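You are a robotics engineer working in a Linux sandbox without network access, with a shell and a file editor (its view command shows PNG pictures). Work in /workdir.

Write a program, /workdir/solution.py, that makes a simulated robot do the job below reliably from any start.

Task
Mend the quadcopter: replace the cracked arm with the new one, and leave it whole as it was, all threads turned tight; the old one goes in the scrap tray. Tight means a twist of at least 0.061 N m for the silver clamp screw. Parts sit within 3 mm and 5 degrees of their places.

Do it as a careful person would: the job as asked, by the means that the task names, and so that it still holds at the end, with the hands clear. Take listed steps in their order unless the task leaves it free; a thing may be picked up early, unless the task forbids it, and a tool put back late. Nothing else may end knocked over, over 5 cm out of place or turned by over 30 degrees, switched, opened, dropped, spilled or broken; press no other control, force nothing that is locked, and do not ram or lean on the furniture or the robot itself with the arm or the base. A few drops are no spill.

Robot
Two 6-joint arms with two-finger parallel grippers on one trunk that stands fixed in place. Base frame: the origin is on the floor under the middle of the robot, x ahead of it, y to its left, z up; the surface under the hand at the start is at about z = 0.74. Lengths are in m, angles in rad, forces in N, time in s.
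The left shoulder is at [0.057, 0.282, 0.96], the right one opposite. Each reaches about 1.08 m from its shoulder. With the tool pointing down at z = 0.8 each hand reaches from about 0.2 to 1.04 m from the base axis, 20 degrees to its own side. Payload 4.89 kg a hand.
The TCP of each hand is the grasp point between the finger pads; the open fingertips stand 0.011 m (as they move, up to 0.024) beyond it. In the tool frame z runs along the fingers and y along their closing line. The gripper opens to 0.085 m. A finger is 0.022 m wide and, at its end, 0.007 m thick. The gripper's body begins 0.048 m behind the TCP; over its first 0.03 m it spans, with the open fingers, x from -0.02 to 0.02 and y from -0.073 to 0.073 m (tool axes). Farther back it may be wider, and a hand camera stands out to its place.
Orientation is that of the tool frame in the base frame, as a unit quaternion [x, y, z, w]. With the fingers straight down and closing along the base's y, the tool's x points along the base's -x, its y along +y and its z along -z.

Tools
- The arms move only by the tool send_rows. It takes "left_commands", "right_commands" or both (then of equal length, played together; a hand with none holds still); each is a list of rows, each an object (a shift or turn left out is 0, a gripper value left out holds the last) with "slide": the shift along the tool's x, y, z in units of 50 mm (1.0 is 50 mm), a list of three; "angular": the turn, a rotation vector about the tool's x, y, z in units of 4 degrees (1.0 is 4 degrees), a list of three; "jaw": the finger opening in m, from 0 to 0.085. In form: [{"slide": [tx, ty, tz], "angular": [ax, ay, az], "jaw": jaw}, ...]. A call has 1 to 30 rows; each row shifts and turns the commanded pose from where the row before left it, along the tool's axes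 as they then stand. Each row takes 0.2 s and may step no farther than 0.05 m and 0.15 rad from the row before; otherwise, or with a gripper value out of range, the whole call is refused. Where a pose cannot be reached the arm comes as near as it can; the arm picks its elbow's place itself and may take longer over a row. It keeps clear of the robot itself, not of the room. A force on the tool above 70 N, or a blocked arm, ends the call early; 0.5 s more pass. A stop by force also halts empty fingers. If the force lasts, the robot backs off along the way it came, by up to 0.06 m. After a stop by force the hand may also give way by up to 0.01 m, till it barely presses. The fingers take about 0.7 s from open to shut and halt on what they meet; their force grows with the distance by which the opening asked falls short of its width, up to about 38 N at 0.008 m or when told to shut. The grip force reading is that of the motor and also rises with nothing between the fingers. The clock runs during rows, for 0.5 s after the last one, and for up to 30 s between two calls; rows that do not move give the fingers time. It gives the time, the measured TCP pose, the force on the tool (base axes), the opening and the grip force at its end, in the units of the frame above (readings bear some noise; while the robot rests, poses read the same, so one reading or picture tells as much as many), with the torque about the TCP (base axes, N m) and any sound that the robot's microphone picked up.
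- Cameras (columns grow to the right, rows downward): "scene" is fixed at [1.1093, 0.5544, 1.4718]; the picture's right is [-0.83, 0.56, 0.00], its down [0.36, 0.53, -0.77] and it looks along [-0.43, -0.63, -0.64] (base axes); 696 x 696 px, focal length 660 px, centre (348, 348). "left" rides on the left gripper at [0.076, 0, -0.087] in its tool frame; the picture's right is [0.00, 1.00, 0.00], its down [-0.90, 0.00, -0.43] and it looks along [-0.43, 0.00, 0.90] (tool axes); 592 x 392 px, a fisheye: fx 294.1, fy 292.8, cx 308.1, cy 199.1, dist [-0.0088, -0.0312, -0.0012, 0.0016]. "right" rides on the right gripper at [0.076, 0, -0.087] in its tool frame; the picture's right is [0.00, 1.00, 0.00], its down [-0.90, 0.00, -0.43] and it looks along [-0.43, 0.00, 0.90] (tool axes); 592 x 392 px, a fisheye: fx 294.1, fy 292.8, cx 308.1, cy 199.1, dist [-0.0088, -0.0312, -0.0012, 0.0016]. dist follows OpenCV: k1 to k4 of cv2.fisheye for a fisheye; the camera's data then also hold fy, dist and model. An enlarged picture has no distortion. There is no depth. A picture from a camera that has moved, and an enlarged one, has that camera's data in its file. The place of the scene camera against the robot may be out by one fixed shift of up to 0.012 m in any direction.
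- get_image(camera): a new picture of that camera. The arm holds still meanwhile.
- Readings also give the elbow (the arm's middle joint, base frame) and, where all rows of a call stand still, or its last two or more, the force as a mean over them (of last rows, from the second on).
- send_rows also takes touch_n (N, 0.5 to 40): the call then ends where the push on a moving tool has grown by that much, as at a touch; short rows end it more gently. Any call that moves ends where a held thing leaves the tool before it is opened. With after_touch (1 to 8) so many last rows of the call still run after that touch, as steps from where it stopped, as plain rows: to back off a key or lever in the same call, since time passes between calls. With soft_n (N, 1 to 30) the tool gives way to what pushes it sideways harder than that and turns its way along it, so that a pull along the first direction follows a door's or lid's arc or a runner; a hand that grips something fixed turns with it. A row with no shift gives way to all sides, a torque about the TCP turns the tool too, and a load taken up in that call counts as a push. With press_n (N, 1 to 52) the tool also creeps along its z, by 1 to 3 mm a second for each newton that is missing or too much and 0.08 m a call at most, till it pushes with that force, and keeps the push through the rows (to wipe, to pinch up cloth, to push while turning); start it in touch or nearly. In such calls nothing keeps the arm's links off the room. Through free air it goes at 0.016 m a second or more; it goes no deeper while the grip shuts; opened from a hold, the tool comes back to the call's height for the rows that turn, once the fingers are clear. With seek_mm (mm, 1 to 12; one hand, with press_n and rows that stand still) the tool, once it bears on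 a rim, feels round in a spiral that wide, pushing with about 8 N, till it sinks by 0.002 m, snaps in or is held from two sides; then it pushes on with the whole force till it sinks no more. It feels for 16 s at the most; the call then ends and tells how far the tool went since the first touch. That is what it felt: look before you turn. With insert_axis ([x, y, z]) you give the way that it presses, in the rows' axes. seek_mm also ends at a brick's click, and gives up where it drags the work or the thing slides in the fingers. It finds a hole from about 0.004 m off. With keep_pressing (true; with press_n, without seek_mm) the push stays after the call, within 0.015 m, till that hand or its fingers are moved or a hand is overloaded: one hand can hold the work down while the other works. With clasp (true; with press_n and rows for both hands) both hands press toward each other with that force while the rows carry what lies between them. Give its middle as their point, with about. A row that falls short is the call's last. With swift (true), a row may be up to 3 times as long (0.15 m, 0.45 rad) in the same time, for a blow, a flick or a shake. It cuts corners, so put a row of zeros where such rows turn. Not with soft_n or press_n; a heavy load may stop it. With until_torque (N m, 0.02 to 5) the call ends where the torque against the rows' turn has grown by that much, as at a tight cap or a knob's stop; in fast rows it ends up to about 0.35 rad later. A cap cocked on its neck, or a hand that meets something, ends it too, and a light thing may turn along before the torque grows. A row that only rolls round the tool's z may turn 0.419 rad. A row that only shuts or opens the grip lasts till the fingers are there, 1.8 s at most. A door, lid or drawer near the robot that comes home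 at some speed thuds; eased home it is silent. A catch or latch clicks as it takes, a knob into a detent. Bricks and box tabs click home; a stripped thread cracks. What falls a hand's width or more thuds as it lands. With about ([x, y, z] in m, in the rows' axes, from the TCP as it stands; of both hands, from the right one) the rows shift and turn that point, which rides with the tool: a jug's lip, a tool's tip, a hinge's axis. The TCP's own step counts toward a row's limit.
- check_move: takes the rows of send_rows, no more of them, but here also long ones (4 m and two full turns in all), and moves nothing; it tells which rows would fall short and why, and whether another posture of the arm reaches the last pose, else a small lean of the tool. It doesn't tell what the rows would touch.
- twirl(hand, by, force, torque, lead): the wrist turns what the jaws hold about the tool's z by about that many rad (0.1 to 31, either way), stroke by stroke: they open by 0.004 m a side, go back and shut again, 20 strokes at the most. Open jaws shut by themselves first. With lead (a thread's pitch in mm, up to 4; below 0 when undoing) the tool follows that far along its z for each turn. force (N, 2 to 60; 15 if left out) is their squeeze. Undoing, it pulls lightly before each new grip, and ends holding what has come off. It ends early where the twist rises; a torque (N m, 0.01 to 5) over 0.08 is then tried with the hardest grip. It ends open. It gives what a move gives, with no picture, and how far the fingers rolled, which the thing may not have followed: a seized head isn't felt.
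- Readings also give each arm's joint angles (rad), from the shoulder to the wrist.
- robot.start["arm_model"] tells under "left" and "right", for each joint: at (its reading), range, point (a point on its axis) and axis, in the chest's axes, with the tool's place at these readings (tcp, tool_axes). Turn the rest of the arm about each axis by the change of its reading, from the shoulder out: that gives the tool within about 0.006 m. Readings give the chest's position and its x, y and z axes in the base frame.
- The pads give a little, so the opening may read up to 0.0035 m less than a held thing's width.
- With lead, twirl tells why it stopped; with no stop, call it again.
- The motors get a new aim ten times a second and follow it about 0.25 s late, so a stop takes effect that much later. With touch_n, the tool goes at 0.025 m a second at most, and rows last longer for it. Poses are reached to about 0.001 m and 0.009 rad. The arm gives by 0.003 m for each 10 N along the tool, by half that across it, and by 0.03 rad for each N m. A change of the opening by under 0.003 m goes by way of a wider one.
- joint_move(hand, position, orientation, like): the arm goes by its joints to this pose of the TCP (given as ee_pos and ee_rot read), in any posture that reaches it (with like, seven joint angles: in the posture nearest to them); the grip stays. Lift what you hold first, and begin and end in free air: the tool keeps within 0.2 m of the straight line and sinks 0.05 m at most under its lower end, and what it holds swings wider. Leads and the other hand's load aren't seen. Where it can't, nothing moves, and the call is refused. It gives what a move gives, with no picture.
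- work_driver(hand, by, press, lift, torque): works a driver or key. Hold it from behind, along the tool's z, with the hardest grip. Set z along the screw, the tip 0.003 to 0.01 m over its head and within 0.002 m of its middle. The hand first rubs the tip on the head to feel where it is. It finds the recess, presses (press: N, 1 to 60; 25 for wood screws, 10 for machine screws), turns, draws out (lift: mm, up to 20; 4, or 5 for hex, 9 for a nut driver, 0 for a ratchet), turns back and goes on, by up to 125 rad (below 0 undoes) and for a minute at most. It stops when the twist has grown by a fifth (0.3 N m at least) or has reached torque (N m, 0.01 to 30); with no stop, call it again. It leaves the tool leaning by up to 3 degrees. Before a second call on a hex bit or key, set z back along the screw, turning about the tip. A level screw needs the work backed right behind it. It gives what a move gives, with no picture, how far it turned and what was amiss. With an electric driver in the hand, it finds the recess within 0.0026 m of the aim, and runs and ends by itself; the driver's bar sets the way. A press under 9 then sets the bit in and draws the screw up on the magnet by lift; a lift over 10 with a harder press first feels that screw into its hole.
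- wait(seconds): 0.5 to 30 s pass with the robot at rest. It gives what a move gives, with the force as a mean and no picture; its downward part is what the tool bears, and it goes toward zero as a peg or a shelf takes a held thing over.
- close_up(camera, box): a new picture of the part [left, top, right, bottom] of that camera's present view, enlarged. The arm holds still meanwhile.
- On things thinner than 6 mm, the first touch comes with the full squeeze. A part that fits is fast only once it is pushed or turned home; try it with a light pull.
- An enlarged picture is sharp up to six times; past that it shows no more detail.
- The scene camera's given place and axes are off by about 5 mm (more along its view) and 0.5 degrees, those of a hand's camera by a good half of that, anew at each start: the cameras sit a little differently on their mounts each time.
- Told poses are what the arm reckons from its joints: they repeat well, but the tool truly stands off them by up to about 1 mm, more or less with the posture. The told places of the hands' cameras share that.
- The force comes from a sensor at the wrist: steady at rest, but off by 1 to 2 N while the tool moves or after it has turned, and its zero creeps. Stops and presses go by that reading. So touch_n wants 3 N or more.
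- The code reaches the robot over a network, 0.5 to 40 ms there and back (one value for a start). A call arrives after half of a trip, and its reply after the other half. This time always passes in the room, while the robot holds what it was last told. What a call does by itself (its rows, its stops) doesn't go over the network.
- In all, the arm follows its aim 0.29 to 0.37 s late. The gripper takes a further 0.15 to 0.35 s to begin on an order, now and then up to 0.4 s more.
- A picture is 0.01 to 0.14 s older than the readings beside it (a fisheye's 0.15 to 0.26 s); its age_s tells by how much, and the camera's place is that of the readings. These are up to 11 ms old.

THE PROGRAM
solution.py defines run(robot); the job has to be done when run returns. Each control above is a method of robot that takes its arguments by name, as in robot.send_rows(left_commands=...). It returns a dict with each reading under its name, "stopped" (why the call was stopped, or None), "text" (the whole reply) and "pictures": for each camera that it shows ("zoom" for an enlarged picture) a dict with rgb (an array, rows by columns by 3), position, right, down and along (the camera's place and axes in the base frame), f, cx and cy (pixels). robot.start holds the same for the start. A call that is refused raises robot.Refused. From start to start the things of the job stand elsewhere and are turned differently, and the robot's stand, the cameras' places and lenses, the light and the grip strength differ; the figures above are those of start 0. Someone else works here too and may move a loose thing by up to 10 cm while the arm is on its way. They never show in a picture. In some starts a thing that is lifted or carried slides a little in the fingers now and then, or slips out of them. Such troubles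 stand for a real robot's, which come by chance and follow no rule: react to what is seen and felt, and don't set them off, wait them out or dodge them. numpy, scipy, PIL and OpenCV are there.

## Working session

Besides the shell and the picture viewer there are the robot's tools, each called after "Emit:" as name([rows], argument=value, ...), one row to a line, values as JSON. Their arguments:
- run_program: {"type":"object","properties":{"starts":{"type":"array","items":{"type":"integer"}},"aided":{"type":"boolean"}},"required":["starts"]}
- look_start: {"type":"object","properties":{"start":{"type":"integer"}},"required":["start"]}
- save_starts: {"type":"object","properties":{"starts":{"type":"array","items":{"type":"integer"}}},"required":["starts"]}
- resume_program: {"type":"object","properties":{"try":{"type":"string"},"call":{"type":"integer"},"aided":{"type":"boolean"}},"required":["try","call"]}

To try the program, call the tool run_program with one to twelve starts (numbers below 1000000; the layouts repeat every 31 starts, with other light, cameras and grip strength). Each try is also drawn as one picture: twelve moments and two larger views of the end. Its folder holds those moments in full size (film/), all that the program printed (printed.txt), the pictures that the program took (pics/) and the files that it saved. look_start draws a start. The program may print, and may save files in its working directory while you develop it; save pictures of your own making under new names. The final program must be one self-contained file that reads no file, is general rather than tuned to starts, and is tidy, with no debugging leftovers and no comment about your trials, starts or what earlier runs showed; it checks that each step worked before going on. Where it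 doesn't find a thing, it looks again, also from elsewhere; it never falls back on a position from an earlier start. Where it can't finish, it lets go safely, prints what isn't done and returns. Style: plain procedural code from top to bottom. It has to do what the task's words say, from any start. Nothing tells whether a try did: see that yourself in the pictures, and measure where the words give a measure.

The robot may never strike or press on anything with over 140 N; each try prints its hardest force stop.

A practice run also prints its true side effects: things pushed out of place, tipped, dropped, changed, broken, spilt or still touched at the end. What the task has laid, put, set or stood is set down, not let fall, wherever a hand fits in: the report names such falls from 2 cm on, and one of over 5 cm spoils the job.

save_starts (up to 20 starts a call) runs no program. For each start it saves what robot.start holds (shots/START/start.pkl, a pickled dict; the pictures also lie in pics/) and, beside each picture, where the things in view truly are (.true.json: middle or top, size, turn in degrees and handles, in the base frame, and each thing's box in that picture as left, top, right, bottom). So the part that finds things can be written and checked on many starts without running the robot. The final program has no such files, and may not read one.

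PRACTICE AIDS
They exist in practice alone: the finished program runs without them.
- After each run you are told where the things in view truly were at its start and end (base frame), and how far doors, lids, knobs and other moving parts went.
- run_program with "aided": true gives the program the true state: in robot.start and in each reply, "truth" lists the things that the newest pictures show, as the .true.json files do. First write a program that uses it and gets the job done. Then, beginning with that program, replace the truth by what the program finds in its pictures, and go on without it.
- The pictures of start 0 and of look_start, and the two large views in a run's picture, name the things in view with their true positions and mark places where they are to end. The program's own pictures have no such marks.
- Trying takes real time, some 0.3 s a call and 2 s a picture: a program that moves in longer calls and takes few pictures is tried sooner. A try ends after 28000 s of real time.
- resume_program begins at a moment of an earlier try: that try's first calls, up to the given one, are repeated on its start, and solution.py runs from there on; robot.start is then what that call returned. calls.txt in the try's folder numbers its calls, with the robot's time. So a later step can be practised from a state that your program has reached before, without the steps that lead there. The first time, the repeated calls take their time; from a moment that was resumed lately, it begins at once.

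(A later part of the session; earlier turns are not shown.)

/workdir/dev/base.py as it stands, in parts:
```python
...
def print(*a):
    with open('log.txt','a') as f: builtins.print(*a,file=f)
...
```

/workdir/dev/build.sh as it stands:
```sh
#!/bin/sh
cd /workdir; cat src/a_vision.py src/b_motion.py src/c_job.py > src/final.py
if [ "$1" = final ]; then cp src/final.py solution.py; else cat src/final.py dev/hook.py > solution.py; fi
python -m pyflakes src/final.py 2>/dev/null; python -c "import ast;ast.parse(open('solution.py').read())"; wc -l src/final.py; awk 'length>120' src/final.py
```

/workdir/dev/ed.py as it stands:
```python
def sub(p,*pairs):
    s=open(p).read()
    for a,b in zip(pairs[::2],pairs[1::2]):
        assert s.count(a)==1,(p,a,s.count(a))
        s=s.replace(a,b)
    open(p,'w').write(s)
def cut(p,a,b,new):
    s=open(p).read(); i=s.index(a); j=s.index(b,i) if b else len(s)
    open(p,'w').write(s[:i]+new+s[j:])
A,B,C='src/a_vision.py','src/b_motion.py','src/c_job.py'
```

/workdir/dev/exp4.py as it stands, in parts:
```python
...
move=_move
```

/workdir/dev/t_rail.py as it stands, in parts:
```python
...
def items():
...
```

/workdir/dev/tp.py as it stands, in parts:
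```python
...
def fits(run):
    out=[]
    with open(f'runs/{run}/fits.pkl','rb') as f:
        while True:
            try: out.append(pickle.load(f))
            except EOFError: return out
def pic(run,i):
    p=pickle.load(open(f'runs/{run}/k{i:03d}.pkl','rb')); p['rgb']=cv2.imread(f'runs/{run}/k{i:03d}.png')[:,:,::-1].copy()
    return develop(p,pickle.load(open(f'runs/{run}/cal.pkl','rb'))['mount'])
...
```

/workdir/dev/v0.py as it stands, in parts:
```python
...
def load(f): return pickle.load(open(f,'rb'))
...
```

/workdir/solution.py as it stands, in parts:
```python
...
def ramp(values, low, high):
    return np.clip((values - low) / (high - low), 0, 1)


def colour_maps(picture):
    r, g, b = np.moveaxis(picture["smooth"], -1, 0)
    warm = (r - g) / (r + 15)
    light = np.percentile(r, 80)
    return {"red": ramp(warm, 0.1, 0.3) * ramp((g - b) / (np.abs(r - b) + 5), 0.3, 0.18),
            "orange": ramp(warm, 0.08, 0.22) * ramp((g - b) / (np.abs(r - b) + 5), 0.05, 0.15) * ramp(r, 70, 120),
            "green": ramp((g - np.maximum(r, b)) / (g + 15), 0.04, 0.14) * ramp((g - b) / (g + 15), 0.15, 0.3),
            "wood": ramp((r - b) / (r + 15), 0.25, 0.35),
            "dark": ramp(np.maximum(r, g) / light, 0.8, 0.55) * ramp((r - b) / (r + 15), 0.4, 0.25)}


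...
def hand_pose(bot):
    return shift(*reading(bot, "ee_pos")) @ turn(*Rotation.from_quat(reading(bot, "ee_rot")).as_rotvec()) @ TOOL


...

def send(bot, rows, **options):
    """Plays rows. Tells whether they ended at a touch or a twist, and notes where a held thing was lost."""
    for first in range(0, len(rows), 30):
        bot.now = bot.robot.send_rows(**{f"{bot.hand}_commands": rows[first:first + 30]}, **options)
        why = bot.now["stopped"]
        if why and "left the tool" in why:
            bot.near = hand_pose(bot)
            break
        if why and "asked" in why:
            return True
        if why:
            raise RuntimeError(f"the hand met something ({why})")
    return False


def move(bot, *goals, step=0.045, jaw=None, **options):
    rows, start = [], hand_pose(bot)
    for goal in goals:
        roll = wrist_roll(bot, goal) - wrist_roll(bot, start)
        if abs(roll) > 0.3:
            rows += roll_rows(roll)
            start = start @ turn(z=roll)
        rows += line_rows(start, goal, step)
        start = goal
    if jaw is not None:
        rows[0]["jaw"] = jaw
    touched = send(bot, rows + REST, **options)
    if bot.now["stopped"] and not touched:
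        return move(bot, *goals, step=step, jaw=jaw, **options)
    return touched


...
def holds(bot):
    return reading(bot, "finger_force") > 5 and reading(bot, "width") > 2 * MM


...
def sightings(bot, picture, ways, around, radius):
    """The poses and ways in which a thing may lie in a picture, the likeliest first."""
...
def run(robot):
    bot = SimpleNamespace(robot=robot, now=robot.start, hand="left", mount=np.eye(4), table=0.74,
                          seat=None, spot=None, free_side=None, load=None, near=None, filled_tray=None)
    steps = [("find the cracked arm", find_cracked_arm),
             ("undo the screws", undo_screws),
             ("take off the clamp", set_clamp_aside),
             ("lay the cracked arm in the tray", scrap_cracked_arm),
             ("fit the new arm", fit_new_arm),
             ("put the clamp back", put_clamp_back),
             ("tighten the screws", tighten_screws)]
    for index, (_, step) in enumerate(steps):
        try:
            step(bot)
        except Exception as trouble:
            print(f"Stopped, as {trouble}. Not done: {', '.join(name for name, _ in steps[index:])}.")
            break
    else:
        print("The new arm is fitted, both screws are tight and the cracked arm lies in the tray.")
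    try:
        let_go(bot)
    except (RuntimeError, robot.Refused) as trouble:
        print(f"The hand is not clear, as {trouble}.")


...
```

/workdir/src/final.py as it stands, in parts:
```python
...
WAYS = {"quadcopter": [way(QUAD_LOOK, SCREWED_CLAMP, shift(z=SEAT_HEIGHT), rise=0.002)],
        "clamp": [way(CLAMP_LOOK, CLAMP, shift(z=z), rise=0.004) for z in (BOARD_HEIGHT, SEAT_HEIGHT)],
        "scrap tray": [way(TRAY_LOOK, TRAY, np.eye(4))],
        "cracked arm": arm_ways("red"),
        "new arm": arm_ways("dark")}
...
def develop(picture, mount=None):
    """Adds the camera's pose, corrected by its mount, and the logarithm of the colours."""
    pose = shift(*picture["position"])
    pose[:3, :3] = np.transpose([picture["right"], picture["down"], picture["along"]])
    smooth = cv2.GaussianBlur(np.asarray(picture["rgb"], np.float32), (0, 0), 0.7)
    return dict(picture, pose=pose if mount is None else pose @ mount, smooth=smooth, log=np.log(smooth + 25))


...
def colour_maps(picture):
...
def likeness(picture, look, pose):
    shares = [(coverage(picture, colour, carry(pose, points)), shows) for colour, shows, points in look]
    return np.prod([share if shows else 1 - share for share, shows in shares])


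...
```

```bash
cd /workdir; cat > dev/g10.py <<'E'
import sys,collections; sys.path.insert(0,'dev')
from tp import *
from multiprocessing import Pool
def wb(p):
    w=np.percentile(p['smooth'],80,axis=(0,1)); return colour_maps(dict(smooth=(p['smooth']*w[1]/w*[1.03,1,0.88]).astype(np.float32)))
def one(run):
    out=[]; L=open(f'runs/{run}/log.txt').read().split('\n')
    sv=[int(l.split()[0]) for l in L if 'survey/snap PIC' in l]; best={}
    for f in fits(run):
        w=f['where'] or ''
        if 'locate' in w or 'look_at_arm' in w:
            i=max(s for s in sv if s<f['id']) if 'locate' in w else f['id']
            if i not in best or f['share']>best[i]['share']: best[i]=f
    newat=min([int(l.split()[0]) for l in L if 'fit_new_arm' in l and l[0]!=' ']+[9999])
    for i,f in list(best.items())[:14]:
        if f['share']<0.45: continue
        n=f['name']; thing={'TRAY':'scrap tray','CLAMP':'clamp','SCREWED_CLAMP':'quadcopter'}.get(n) or ('new arm' if f['id']>=newat else 'cracked arm')
        deg=int(n[3:] or 0) if n[:3]=='ARM' else 0; lie=next(w for w in WAYS[thing] if abs(np.degrees(w.angle)-deg)<1)
        p=pic(run,i)
        if thing=='quadcopter': p=develop(p)
        a=float(likeness(p,lie.look,f['pose'])); p['maps']=wb(p); b=float(likeness(p,lie.look,f['pose']))
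        out.append((run,i,thing+('' if not deg else ' rolled')+(' close' if 'look_at' in f['where'] else ''),round(a,2),round(b,2),np.percentile(p['smooth'],80,axis=(0,1)).round().tolist()))
    return out
if __name__=='__main__':
    runs=[r[5:] for r in sorted(glob.glob('runs/0*')) if r[5:8] in('019','020','021','022','023','024','025','030','031')]
    with Pool(2) as P: res=sum(P.map(one,runs,1),[])
    G=collections.defaultdict(list)
    for r in res: G[r[2]].append(r)
    for k,g in G.items(): print(k,len(g),np.percentile([r[3:5] for r in g],[0,5,15,50],axis=0).T.round(2).tolist())
    for r in sorted(res,key=lambda r:(r[4]+.03)/(r[3]+.03))[:6]+sorted(res,key=lambda r:(r[3]+.03)/(r[4]+.03))[:6]: print(r)
    W=np.array([r[5] for r in res if 'close' not in r[2]]); print(np.percentile(W/W[:,1:2],[0,5,50,95,100],axis=0).round(2))
E
time python dev/g10.py
```

```text
quadcopter 92 [[0.68, 0.81, 0.86, 0.92], [0.52, 0.78, 0.84, 0.92]]
scrap tray 198 [[0.85, 0.96, 0.98, 1.0], [0.84, 0.96, 0.98, 1.0]]
cracked arm 30 [[0.12, 0.13, 0.15, 0.42], [0.07, 0.08, 0.1, 0.45]]
cracked arm close 15 [[0.13, 0.16, 0.19, 0.39], [0.02, 0.1, 0.23, 0.37]]
cracked arm rolled 37 [[0.0, 0.0, 0.02, 0.69], [0.0, 0.0, 0.01, 0.68]]
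cracked arm rolled close 12 [[0.28, 0.35, 0.41, 0.66], [0.41, 0.41, 0.43, 0.65]]
new arm 97 [[0.3, 0.46, 0.56, 0.74], [0.3, 0.44, 0.56, 0.75]]
new arm close 85 [[0.3, 0.39, 0.47, 0.65], [0.34, 0.44, 0.52, 0.65]]
new arm rolled close 33 [[0.17, 0.27, 0.41, 0.75], [0.06, 0.35, 0.43, 0.71]]
new arm rolled 63 [[0.07, 0.12, 0.5, 0.81], [0.05, 0.11, 0.49, 0.81]]
clamp 39 [[0.35, 0.42, 0.67, 0.81], [0.34, 0.41, 0.62, 0.79]]
('031_start90', 116, 'cracked arm close', 0.13, 0.02, [246.0, 224.0, 197.0])
('031_start90', 182, 'new arm rolled close', 0.17, 0.06, [245.0, 228.0, 205.0])
('031_start90', 177, 'new arm rolled', 0.57, 0.28, [251.0, 230.0, 207.0])
('031_start66', 120, 'cracked arm', 0.15, 0.09, [203.0, 185.0, 161.0])
('031_start66', 166, 'cracked arm', 0.12, 0.07, [225.0, 205.0, 178.0])
('031_start66', 105, 'cracked arm', 0.16, 0.1, [221.0, 201.0, 174.0])
('030_start91', 180, 'new arm', 0.42, 0.78, [180.0, 202.0, 193.0])
('030_start91', 184, 'new arm close', 0.36, 0.66, [189.0, 213.0, 205.0])
('020_start57', 138, 'new arm rolled close', 0.19, 0.31, [223.0, 211.0, 192.0])
('019_start33', 170, 'cracked arm rolled close', 0.28, 0.44, [217.0, 218.0, 207.0])
('019_start33', 124, 'cracked arm close', 0.17, 0.25, [218.0, 219.0, 207.0])
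('020_start57', 170, 'new arm rolled close', 0.33, 0.47, [247.0, 233.0, 213.0])
[[0.86 1.   0.79]
 [0.97 1.   0.84]
 [1.05 1.   0.9 ]
 [1.1  1.   0.96]
 [1.16 1.   1.01]]
real	0m11.288s
user	0m20.209s
sys	0m1.160s
```

```bash
cd /workdir; python - <<'E'
import sys; sys.path.insert(0,'dev')
from ed import *
sub(A,'''    light = np.percentile(r, 80)
''','''    light = np.percentile(r, 80)
    cast = min(1, np.percentile(g, 80) / light)
''','ramp((g - np.maximum(r, b)) / (g + 15), 0.04, 0.14) * ramp((g - b) / (g + 15), 0.15, 0.3)','ramp((g - np.maximum(r * cast, b)) / (g + 15), 0.04, 0.14) * ramp((g - b) / (g + 15), 0.15, 0.3)')
cut(B,'def send(','def move(','''def send(bot, rows, **options):
    """Plays rows. Tells whether they ended at a touch or a twist, and notes where a held thing was jolted or lost."""
    for first in range(0, len(rows), 30):
        loaded = holds(bot)
        bot.now = bot.robot.send_rows(**{f"{bot.hand}_commands": rows[first:first + 30]}, **options)
        why = bot.now["stopped"] or ""
        jolted = loaded and "passed its limit" in why and bot.jolts < 2
        if jolted or "left the tool" in why:
            bot.jolts += int(jolted)
            bot.near = hand_pose(bot)
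            break
        if "asked" in why:
            return True
        if why:
            raise RuntimeError(f"the hand met something ({why})")
    return False


''')
sub(C,'mount=np.eye(4), table=0.74,','mount=np.eye(4), table=0.74, jolts=0,')
E
dev/build.sh; python - <<'E'
import sys; sys.path.insert(0,'dev')
from tp import *
p=pic('031_start90',223); print({k:v.dtype for k,v in colour_maps(p).items()})
cal=pickle.load(open('runs/031_start90/cal.pkl','rb')); b=SimpleNamespace(seat=cal['seat'],table=.74,filled_tray=None)
for T,l in sightings(b,p,WAYS['new arm'],(.65,.09),.3): print(np.degrees(l.angle).round(),T[:3,3].round(3),likeness(p,l.look,T))
E
(echo "SEED=1"; cat dev/exp4.py) >> solution.py
```

```text
1205 src/final.py
{'red': dtype('float32'), 'orange': dtype('float32'), 'green': dtype('float32'), 'wood': dtype('float32'), 'dark': dtype('float32')}
93.0 [0.622 0.103 0.753] 0.57006913
110.0 [0.62  0.104 0.753] 0.517903
48.0 [0.616 0.105 0.753] 0.3698137
-48.0 [ 0.836 -0.005  0.753] 0.32039905
0.0 [0.872 0.047 0.774] 0.16653204
0.0 [0.615 0.103 0.753] 0.16136386
140.0 [0.62  0.101 0.753] 0.14618209
```

Emit:
run_program(starts=[90,100,105,106,107,108,109,110,111,112,113,114], aided=true)

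```text
start 90: the program ran to its end; ended at 650 s after 311 calls; force stops 0; side effects: none; picture: runs/032_start90/film.png
truly, at the start (base frame, m): new arm middle [0.703, 0.002, 0.761], turned -1.0 degrees; red arm clamp middle [0.859, 0.09, 0.769], turned 180.0 degrees; silver clamp screw middle [0.872, 0.09, 0.766], turned -135.0 degrees; silver clamp screw middle [0.846, 0.09, 0.766], turned -135.0 degrees; cracked arm middle [0.818, 0.09, 0.772], turned 180.0 degrees; scrap tray top [0.796, -0.154, 0.744], turned -142.0 degrees; scrap tray middle [0.796, -0.154, 0.755], turned -142.0 degrees
truly, at the end (base frame, m): new arm middle [0.819, 0.092, 0.772], turned 178.0 degrees; red arm clamp middle [0.86, 0.091, 0.769], turned 178.0 degrees; silver clamp screw middle [0.873, 0.09, 0.766], turned -1.0 degrees; silver clamp screw middle [0.847, 0.091, 0.766], turned 1.0 degrees; cracked arm middle [0.801, -0.169, 0.756], turned 44.0 degrees; scrap tray top [0.796, -0.154, 0.744], turned -142.0 degrees; long-range quadcopter middle [0.929, 0.09, 0.778], turned -136.0 degrees; yellow hex driver middle [1.081, 0.227, 0.815], turned -135.0 degrees; scrap tray middle [0.796, -0.154, 0.755], turned -142.0 degrees; leaflet middle [1.064, -0.14, 0.873], turned -134.0 degrees
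The new arm is fitted, both screws are tight and the cracked arm lies in the tray.

start 100: the program ran to its end; ended at 703 s after 352 calls; force stops 0; side effects: none; picture: runs/032_start100/film.png
truly, at the start (base frame, m): new arm middle [0.623, -0.002, 0.761], turned -114.0 degrees; red arm clamp middle [0.824, 0.054, 0.769], turned 180.0 degrees; silver clamp screw middle [0.837, 0.054, 0.766], turned -135.0 degrees; silver clamp screw middle [0.811, 0.054, 0.766], turned -135.0 degrees; cracked arm middle [0.783, 0.054, 0.772], turned 180.0 degrees; scrap tray top [0.76, -0.175, 0.744], turned 26.0 degrees; scrap tray middle [0.76, -0.175, 0.755], turned 26.0 degrees
truly, at the end (base frame, m): new arm middle [0.783, 0.054, 0.772], turned -180.0 degrees; red arm clamp middle [0.824, 0.054, 0.769], turned -180.0 degrees; silver clamp screw middle [0.837, 0.054, 0.766], turned -2.0 degrees; silver clamp screw middle [0.811, 0.054, 0.766], turned -9.0 degrees; cracked arm middle [0.758, -0.175, 0.765], turned 26.0 degrees; scrap tray top [0.76, -0.175, 0.744], turned 26.0 degrees; long-range quadcopter middle [0.893, 0.054, 0.778], turned -135.0 degrees; scrap tray middle [0.76, -0.175, 0.755], turned 26.0 degrees; leaflet middle [1.034, -0.191, 0.873], turned -137.0 degrees
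The new arm is fitted, both screws are tight and the cracked arm lies in the tray.

start 105: the program ran to its end; ended at 557 s after 266 calls; force stops 0; side effects: none; picture: runs/032_start105/film.png
truly, at the start (base frame, m): new arm middle [0.657, -0.077, 0.766], turned -179.0 degrees; red arm clamp middle [0.824, 0.054, 0.769], turned 180.0 degrees; silver clamp screw middle [0.837, 0.054, 0.766], turned -135.0 degrees; silver clamp screw middle [0.811, 0.054, 0.766], turned -135.0 degrees; cracked arm middle [0.783, 0.054, 0.772], turned 180.0 degrees; scrap tray top [0.779, -0.189, 0.744], turned -143.0 degrees; scrap tray middle [0.779, -0.189, 0.755], turned -143.0 degrees
truly, at the end (base frame, m): new arm middle [0.783, 0.056, 0.772], turned 178.0 degrees; red arm clamp middle [0.824, 0.055, 0.769], turned 178.0 degrees; silver clamp screw middle [0.837, 0.055, 0.766], turned -58.0 degrees; silver clamp screw middle [0.811, 0.055, 0.766], turned -2.0 degrees; cracked arm middle [0.781, -0.194, 0.765], turned 36.0 degrees; scrap tray top [0.783, -0.194, 0.744], turned -145.0 degrees; long-range quadcopter middle [0.893, 0.054, 0.778], turned -136.0 degrees; yellow hex driver middle [1.045, 0.192, 0.815], turned -135.0 degrees; scrap tray middle [0.783, -0.194, 0.755], turned -145.0 degrees; leaflet middle [1.079, -0.138, 0.873], turned -135.0 degrees
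The new arm is fitted, both screws are tight and the cracked arm lies in the tray.

start 106: the program ran to its end; ended at 622 s after 307 calls; force stops 0; side effects: none; picture: runs/032_start106/film.png
truly, at the start (base frame, m): new arm middle [0.638, -0.128, 0.766], turned -170.0 degrees; red arm clamp middle [0.789, 0.019, 0.769], turned 180.0 degrees; silver clamp screw middle [0.802, 0.019, 0.766], turned -135.0 degrees; silver clamp screw middle [0.776, 0.019, 0.766], turned -135.0 degrees; cracked arm middle [0.748, 0.019, 0.772], turned 180.0 degrees; scrap tray top [0.731, -0.218, 0.744], turned -135.0 degrees; scrap tray middle [0.731, -0.218, 0.755], turned -135.0 degrees; long-range quadcopter middle [0.858, 0.019, 0.778], turned -135.0 degrees
truly, at the end (base frame, m): new arm middle [0.748, 0.018, 0.772], turned -180.0 degrees; red arm clamp middle [0.789, 0.018, 0.769], turned -180.0 degrees; silver clamp screw middle [0.802, 0.018, 0.766], turned 9.0 degrees; silver clamp screw middle [0.776, 0.018, 0.766], turned 3.0 degrees; cracked arm middle [0.74, -0.228, 0.756], turned 43.0 degrees; scrap tray top [0.731, -0.218, 0.744], turned -136.0 degrees; long-range quadcopter middle [0.858, 0.018, 0.778], turned -135.0 degrees; yellow hex driver middle [1.01, 0.157, 0.815], turned -135.0 degrees; scrap tray middle [0.731, -0.218, 0.755], turned -136.0 degrees; leaflet middle [1.035, -0.174, 0.873], turned -137.0 degrees
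The new arm is fitted, both screws are tight and the cracked arm lies in the tray.

start 107: the program ran to its end; ended at 484 s after 232 calls; force stops 0; side effects: ra cracked was dropped, not set down; picture: runs/032_start107/film.png
truly, at the start (base frame, m): new arm middle [0.703, 0.005, 0.761], turned -7.0 degrees; red arm clamp middle [0.895, 0.125, 0.769], turned 180.0 degrees; silver clamp screw middle [0.908, 0.125, 0.766], turned -135.0 degrees; silver clamp screw middle [0.882, 0.125, 0.766], turned -135.0 degrees; cracked arm middle [0.854, 0.125, 0.772], turned 180.0 degrees; scrap tray top [0.827, -0.098, 0.744], turned 43.0 degrees; scrap tray middle [0.827, -0.098, 0.755], turned 43.0 degrees
truly, at the end (base frame, m): new arm middle [0.854, 0.125, 0.772], turned 180.0 degrees; red arm clamp middle [0.895, 0.124, 0.769], turned 180.0 degrees; silver clamp screw middle [0.908, 0.124, 0.766], turned 7.0 degrees; silver clamp screw middle [0.882, 0.124, 0.766], turned -3.0 degrees; cracked arm middle [0.816, -0.104, 0.756], turned 20.0 degrees; scrap tray top [0.828, -0.098, 0.744], turned 42.0 degrees; long-range quadcopter middle [0.964, 0.124, 0.778], turned -135.0 degrees; yellow hex driver middle [1.116, 0.263, 0.815], turned -135.0 degrees; scrap tray middle [0.828, -0.098, 0.755], turned 42.0 degrees; leaflet middle [1.145, -0.05, 0.873], turned -137.0 degrees
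The new arm is fitted, both screws are tight and the cracked arm lies in the tray.

start 108: the program ran to its end; ended at 647 s after 324 calls; force stops 0; side effects: none; picture: runs/032_start108/film.png
truly, at the start (base frame, m): new arm middle [0.76, 0.001, 0.761], turned -33.0 degrees; red arm clamp middle [0.859, 0.09, 0.769], turned 180.0 degrees; silver clamp screw middle [0.872, 0.09, 0.766], turned -135.0 degrees; silver clamp screw middle [0.846, 0.09, 0.766], turned -135.0 degrees; cracked arm middle [0.818, 0.09, 0.772], turned 180.0 degrees; scrap tray top [0.789, -0.179, 0.744], turned -132.0 degrees; scrap tray middle [0.789, -0.179, 0.755], turned -132.0 degrees
truly, at the end (base frame, m): new arm middle [0.818, 0.09, 0.772], turned 180.0 degrees; red arm clamp middle [0.859, 0.089, 0.769], turned 180.0 degrees; silver clamp screw middle [0.872, 0.09, 0.766], turned 25.0 degrees; silver clamp screw middle [0.846, 0.09, 0.766], turned 6.0 degrees; cracked arm middle [0.799, -0.184, 0.756], turned 46.0 degrees; scrap tray top [0.789, -0.179, 0.744], turned -132.0 degrees; long-range quadcopter middle [0.928, 0.089, 0.778], turned -135.0 degrees; yellow hex driver middle [1.081, 0.227, 0.815], turned -135.0 degrees; leaflet middle [1.071, -0.14, 0.873], turned -135.0 degrees; scrap tray middle [0.789, -0.179, 0.755], turned -132.0 degrees
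The new arm is fitted, both screws are tight and the cracked arm lies in the tray.

start 109: the program ran to its end; ended at 624 s after 314 calls; force stops 0; side effects: none; picture: runs/032_start109/film.png
truly, at the start (base frame, m): new arm middle [0.608, -0.085, 0.761], turned -60.0 degrees; red arm clamp middle [0.824, 0.054, 0.769], turned 180.0 degrees; silver clamp screw middle [0.837, 0.054, 0.766], turned -135.0 degrees; silver clamp screw middle [0.811, 0.054, 0.766], turned -135.0 degrees; cracked arm middle [0.783, 0.054, 0.772], turned 180.0 degrees; scrap tray top [0.762, -0.191, 0.744], turned -148.0 degrees; scrap tray middle [0.762, -0.191, 0.755], turned -148.0 degrees; long-range quadcopter middle [0.893, 0.054, 0.778], turned -135.0 degrees
truly, at the end (base frame, m): new arm middle [0.783, 0.056, 0.772], turned 179.0 degrees; red arm clamp middle [0.824, 0.055, 0.769], turned 179.0 degrees; silver clamp screw middle [0.837, 0.055, 0.766], turned -5.0 degrees; silver clamp screw middle [0.811, 0.055, 0.766], turned -13.0 degrees; cracked arm middle [0.77, -0.2, 0.756], turned 32.0 degrees; scrap tray top [0.762, -0.191, 0.744], turned -148.0 degrees; long-range quadcopter middle [0.893, 0.054, 0.778], turned -136.0 degrees; yellow hex driver middle [1.045, 0.192, 0.815], turned -135.0 degrees; scrap tray middle [0.762, -0.191, 0.755], turned -148.0 degrees; leaflet middle [1.034, -0.181, 0.873], turned -136.0 degrees
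The new arm is fitted, both screws are tight and the cracked arm lies in the tray.

start 110: the program ran to its end; ended at 772 s after 396 calls; force stops 0; side effects: none; picture: runs/032_start110/film.png
truly, at the start (base frame, m): new arm middle [0.698, -0.036, 0.761], turned -27.0 degrees; red arm clamp middle [0.895, 0.125, 0.769], turned 180.0 degrees; silver clamp screw middle [0.908, 0.125, 0.766], turned -135.0 degrees; silver clamp screw middle [0.882, 0.125, 0.766], turned -135.0 degrees; cracked arm middle [0.854, 0.125, 0.772], turned 180.0 degrees; scrap tray top [0.844, -0.123, 0.744], turned -135.0 degrees; scrap tray middle [0.844, -0.123, 0.755], turned -135.0 degrees
truly, at the end (base frame, m): new arm middle [0.855, 0.125, 0.772], turned -180.0 degrees; red arm clamp middle [0.896, 0.125, 0.769], turned -180.0 degrees; silver clamp screw middle [0.908, 0.125, 0.766], turned 4.0 degrees; silver clamp screw middle [0.882, 0.125, 0.766], turned 7.0 degrees; cracked arm middle [0.863, -0.143, 0.756], turned 33.0 degrees; scrap tray top [0.854, -0.135, 0.744], turned -140.0 degrees; long-range quadcopter middle [0.964, 0.125, 0.778], turned -135.0 degrees; yellow hex driver middle [1.116, 0.263, 0.815], turned -135.0 degrees; scrap tray middle [0.854, -0.135, 0.755], turned -140.0 degrees; leaflet middle [1.112, -0.095, 0.873], turned -135.0 degrees
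The new arm is fitted, both screws are tight and the cracked arm lies in the tray.

start 111: the program ran to its end; ended at 826 s after 422 calls; force stops 0; side effects: none; picture: runs/032_start111/film.png
truly, at the start (base frame, m): new arm middle [0.686, 0.053, 0.761], turned 121.0 degrees; red arm clamp middle [0.859, 0.09, 0.769], turned 180.0 degrees; cracked arm middle [0.818, 0.09, 0.772], turned 180.0 degrees; scrap tray top [0.796, -0.186, 0.744], turned -112.0 degrees; scrap tray middle [0.796, -0.186, 0.755], turned -112.0 degrees
truly, at the end (base frame, m): new arm middle [0.818, 0.09, 0.772], turned 179.0 degrees; red arm clamp middle [0.859, 0.089, 0.769], turned 179.0 degrees; silver clamp screw middle [0.873, 0.089, 0.766], turned -50.0 degrees; silver clamp screw middle [0.847, 0.089, 0.766], turned 4.0 degrees; cracked arm middle [0.787, -0.167, 0.756], turned -110.0 degrees; scrap tray top [0.793, -0.185, 0.744], turned -111.0 degrees; long-range quadcopter middle [0.929, 0.089, 0.778], turned -135.0 degrees; yellow hex driver middle [1.081, 0.227, 0.815], turned -135.0 degrees; scrap tray middle [0.793, -0.185, 0.755], turned -111.0 degrees; leaflet middle [1.16, -0.057, 0.873], turned -137.0 degrees
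The new arm is fitted, both screws are tight and the cracked arm lies in the tray.

start 112: the program ran to its end; ended at 623 s after 310 calls; force stops 0; side effects: none; picture: runs/032_start112/film.png
truly, at the start (base frame, m): new arm middle [0.619, -0.074, 0.761], turned 16.0 degrees; red arm clamp middle [0.824, -0.016, 0.769], turned 180.0 degrees; silver clamp screw middle [0.837, -0.016, 0.766], turned -135.0 degrees; silver clamp screw middle [0.811, -0.016, 0.766], turned -135.0 degrees; cracked arm middle [0.783, -0.016, 0.772], turned 180.0 degrees; scrap tray top [0.748, -0.249, 0.744], turned -145.0 degrees; scrap tray middle [0.748, -0.249, 0.755], turned -145.0 degrees; leaflet middle [1.048, -0.239, 0.873], turned -134.0 degrees; long-range quadcopter middle [0.893, -0.016, 0.778], turned -135.0 degrees
truly, at the end (base frame, m): new arm middle [0.783, -0.015, 0.772], turned 179.0 degrees; red arm clamp middle [0.824, -0.016, 0.769], turned 179.0 degrees; silver clamp screw middle [0.837, -0.016, 0.766], turned -12.0 degrees; silver clamp screw middle [0.811, -0.015, 0.766], turned -12.0 degrees; cracked arm middle [0.747, -0.238, 0.756], turned 34.0 degrees; scrap tray top [0.748, -0.249, 0.744], turned -145.0 degrees; long-range quadcopter middle [0.893, -0.017, 0.778], turned -136.0 degrees; yellow hex driver middle [1.045, 0.121, 0.815], turned -135.0 degrees; scrap tray middle [0.748, -0.249, 0.755], turned -145.0 degrees; leaflet middle [1.048, -0.239, 0.873], turned -134.0 degrees
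The new arm is fitted, both screws are tight and the cracked arm lies in the tray.

start 113: the program ran to its end; ended at 1192 s after 686 calls; force stops 0; side effects: none; picture: runs/032_start113/film.png
truly, at the start (base frame, m): new arm middle [0.664, -0.105, 0.761], turned 96.0 degrees; red arm clamp middle [0.859, 0.019, 0.769], turned 180.0 degrees; silver clamp screw middle [0.872, 0.019, 0.766], turned -135.0 degrees; silver clamp screw middle [0.846, 0.019, 0.766], turned -135.0 degrees; cracked arm middle [0.818, 0.019, 0.772], turned 180.0 degrees; scrap tray top [0.789, -0.219, 0.744], turned -135.0 degrees; scrap tray middle [0.789, -0.219, 0.755], turned -135.0 degrees
truly, at the end (base frame, m): new arm middle [0.696, 0.019, 0.761], turned -128.0 degrees; red arm clamp middle [0.86, 0.088, 0.751], turned 180.0 degrees; silver clamp screw middle [0.873, 0.089, 0.759], turned 44.0 degrees; silver clamp screw middle [0.847, 0.089, 0.759], turned 43.0 degrees; cracked arm middle [0.791, -0.221, 0.765], turned 51.0 degrees; scrap tray top [0.789, -0.219, 0.744], turned -135.0 degrees; scrap tray middle [0.789, -0.219, 0.755], turned -135.0 degrees; long-range quadcopter middle [0.927, 0.017, 0.783], turned -134.0 degrees
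Stopped, as the new arm does not sit in its place. Not done: fit the new arm, put the clamp back, tighten the screws.

start 114: the program ran to its end; ended at 572 s after 272 calls; force stops 0; side effects: none; picture: runs/032_start114/film.png
truly, at the start (base frame, m): new arm middle [0.687, -0.065, 0.761], turned 78.0 degrees; red arm clamp middle [0.859, 0.09, 0.769], turned 180.0 degrees; cracked arm middle [0.818, 0.09, 0.772], turned 180.0 degrees; scrap tray top [0.778, -0.162, 0.744], turned -145.0 degrees; scrap tray middle [0.778, -0.162, 0.755], turned -145.0 degrees
truly, at the end (base frame, m): new arm middle [0.819, 0.092, 0.772], turned 179.0 degrees; red arm clamp middle [0.86, 0.091, 0.769], turned 179.0 degrees; silver clamp screw middle [0.873, 0.091, 0.766], turned 31.0 degrees; silver clamp screw middle [0.847, 0.091, 0.766], turned 20.0 degrees; cracked arm middle [0.782, -0.17, 0.756], turned 29.0 degrees; scrap tray top [0.778, -0.162, 0.744], turned -145.0 degrees; long-range quadcopter middle [0.929, 0.09, 0.778], turned -136.0 degrees; yellow hex driver middle [1.081, 0.227, 0.815], turned -135.0 degrees; scrap tray middle [0.778, -0.162, 0.755], turned -145.0 degrees; leaflet middle [1.131, -0.097, 0.873], turned -137.0 degrees
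The new arm is fitted, both screws are tight and the cracked arm lies in the tray.
```

```bash
cd /workdir && ls && ls dev && cat dev/build.sh && cat dev/ev.sh && wc -l src/*.py
```

```text
dev
pics
runs
shots
solution.py
src
src_v1
start0
base.py
build.sh
coarse.pkl
drops.py
ed.py
ev.sh
exp1.py
exp2.py
exp3.py
exp4.py
exp5.py
exp6.py
exp7.py
exp8.py
exp9.py
fallback_017.py
final_026.py
g10.py
g5.py
g6.pkl
g6.py
g7.py
g8.py
g9.py
glare.py
glare2.pkl
glare2.py
glare3.py
glare4.py
hook.py
moved.py
ov0.png
ov1.png
ov2.png
ov3.png
ov4.png
ov5.png
overview.py
q.py
rep.py
sheet.py
show.py
t.png
t1.png
t2.png
t3.py
t4.py
t_cl.py
t_col.py
t_dim.py
t_drop.py
t_fit.py
t_fp.py
t_lay.py
t_lean.py
t_loc.py
t_loc2.py
t_map.py
t_or.py
t_rail.py
t_ref.py
t_scene.py
t_side.py
t_top.py
t_tr.py
t_way.py
tile.py
tp.py
tp2.py
tq.py
u.py
v0.py
#!/bin/sh
cd /workdir; cat src/a_vision.py src/b_motion.py src/c_job.py > src/final.py
if [ "$1" = final ]; then cp src/final.py solution.py; else cat src/final.py dev/hook.py > solution.py; fi
python -m pyflakes src/final.py 2>/dev/null; python -c "import ast;ast.parse(open('solution.py').read())"; wc -l src/final.py; awk 'length>120' src/final.py
#!/bin/sh
# ev.sh run from to : condensed events
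awk -v a=${2:-0} -v b=${3:-9999} '/^[0-9]/{n=$1} n>=a&&n<=b{ if($0~/^   (=>|FORCED|fit ARM|fit CLAMP)/){sub(/ moved .* at /," at "); print n,$0} else if($2~/set_jaw$/){for(i=1;i<=NF;i++) if($i=="w") print n,$2,"w",$(i+1)} else if($0~/left the tool|thud/) print n,$2,"LOST/THUD"}' runs/$1/log.txt | tr -s ' ' | cut -c1-${W:-110}
   340 src/a_vision.py
   247 src/b_motion.py
   618 src/c_job.py
  1205 src/final.py
  2410 total
```

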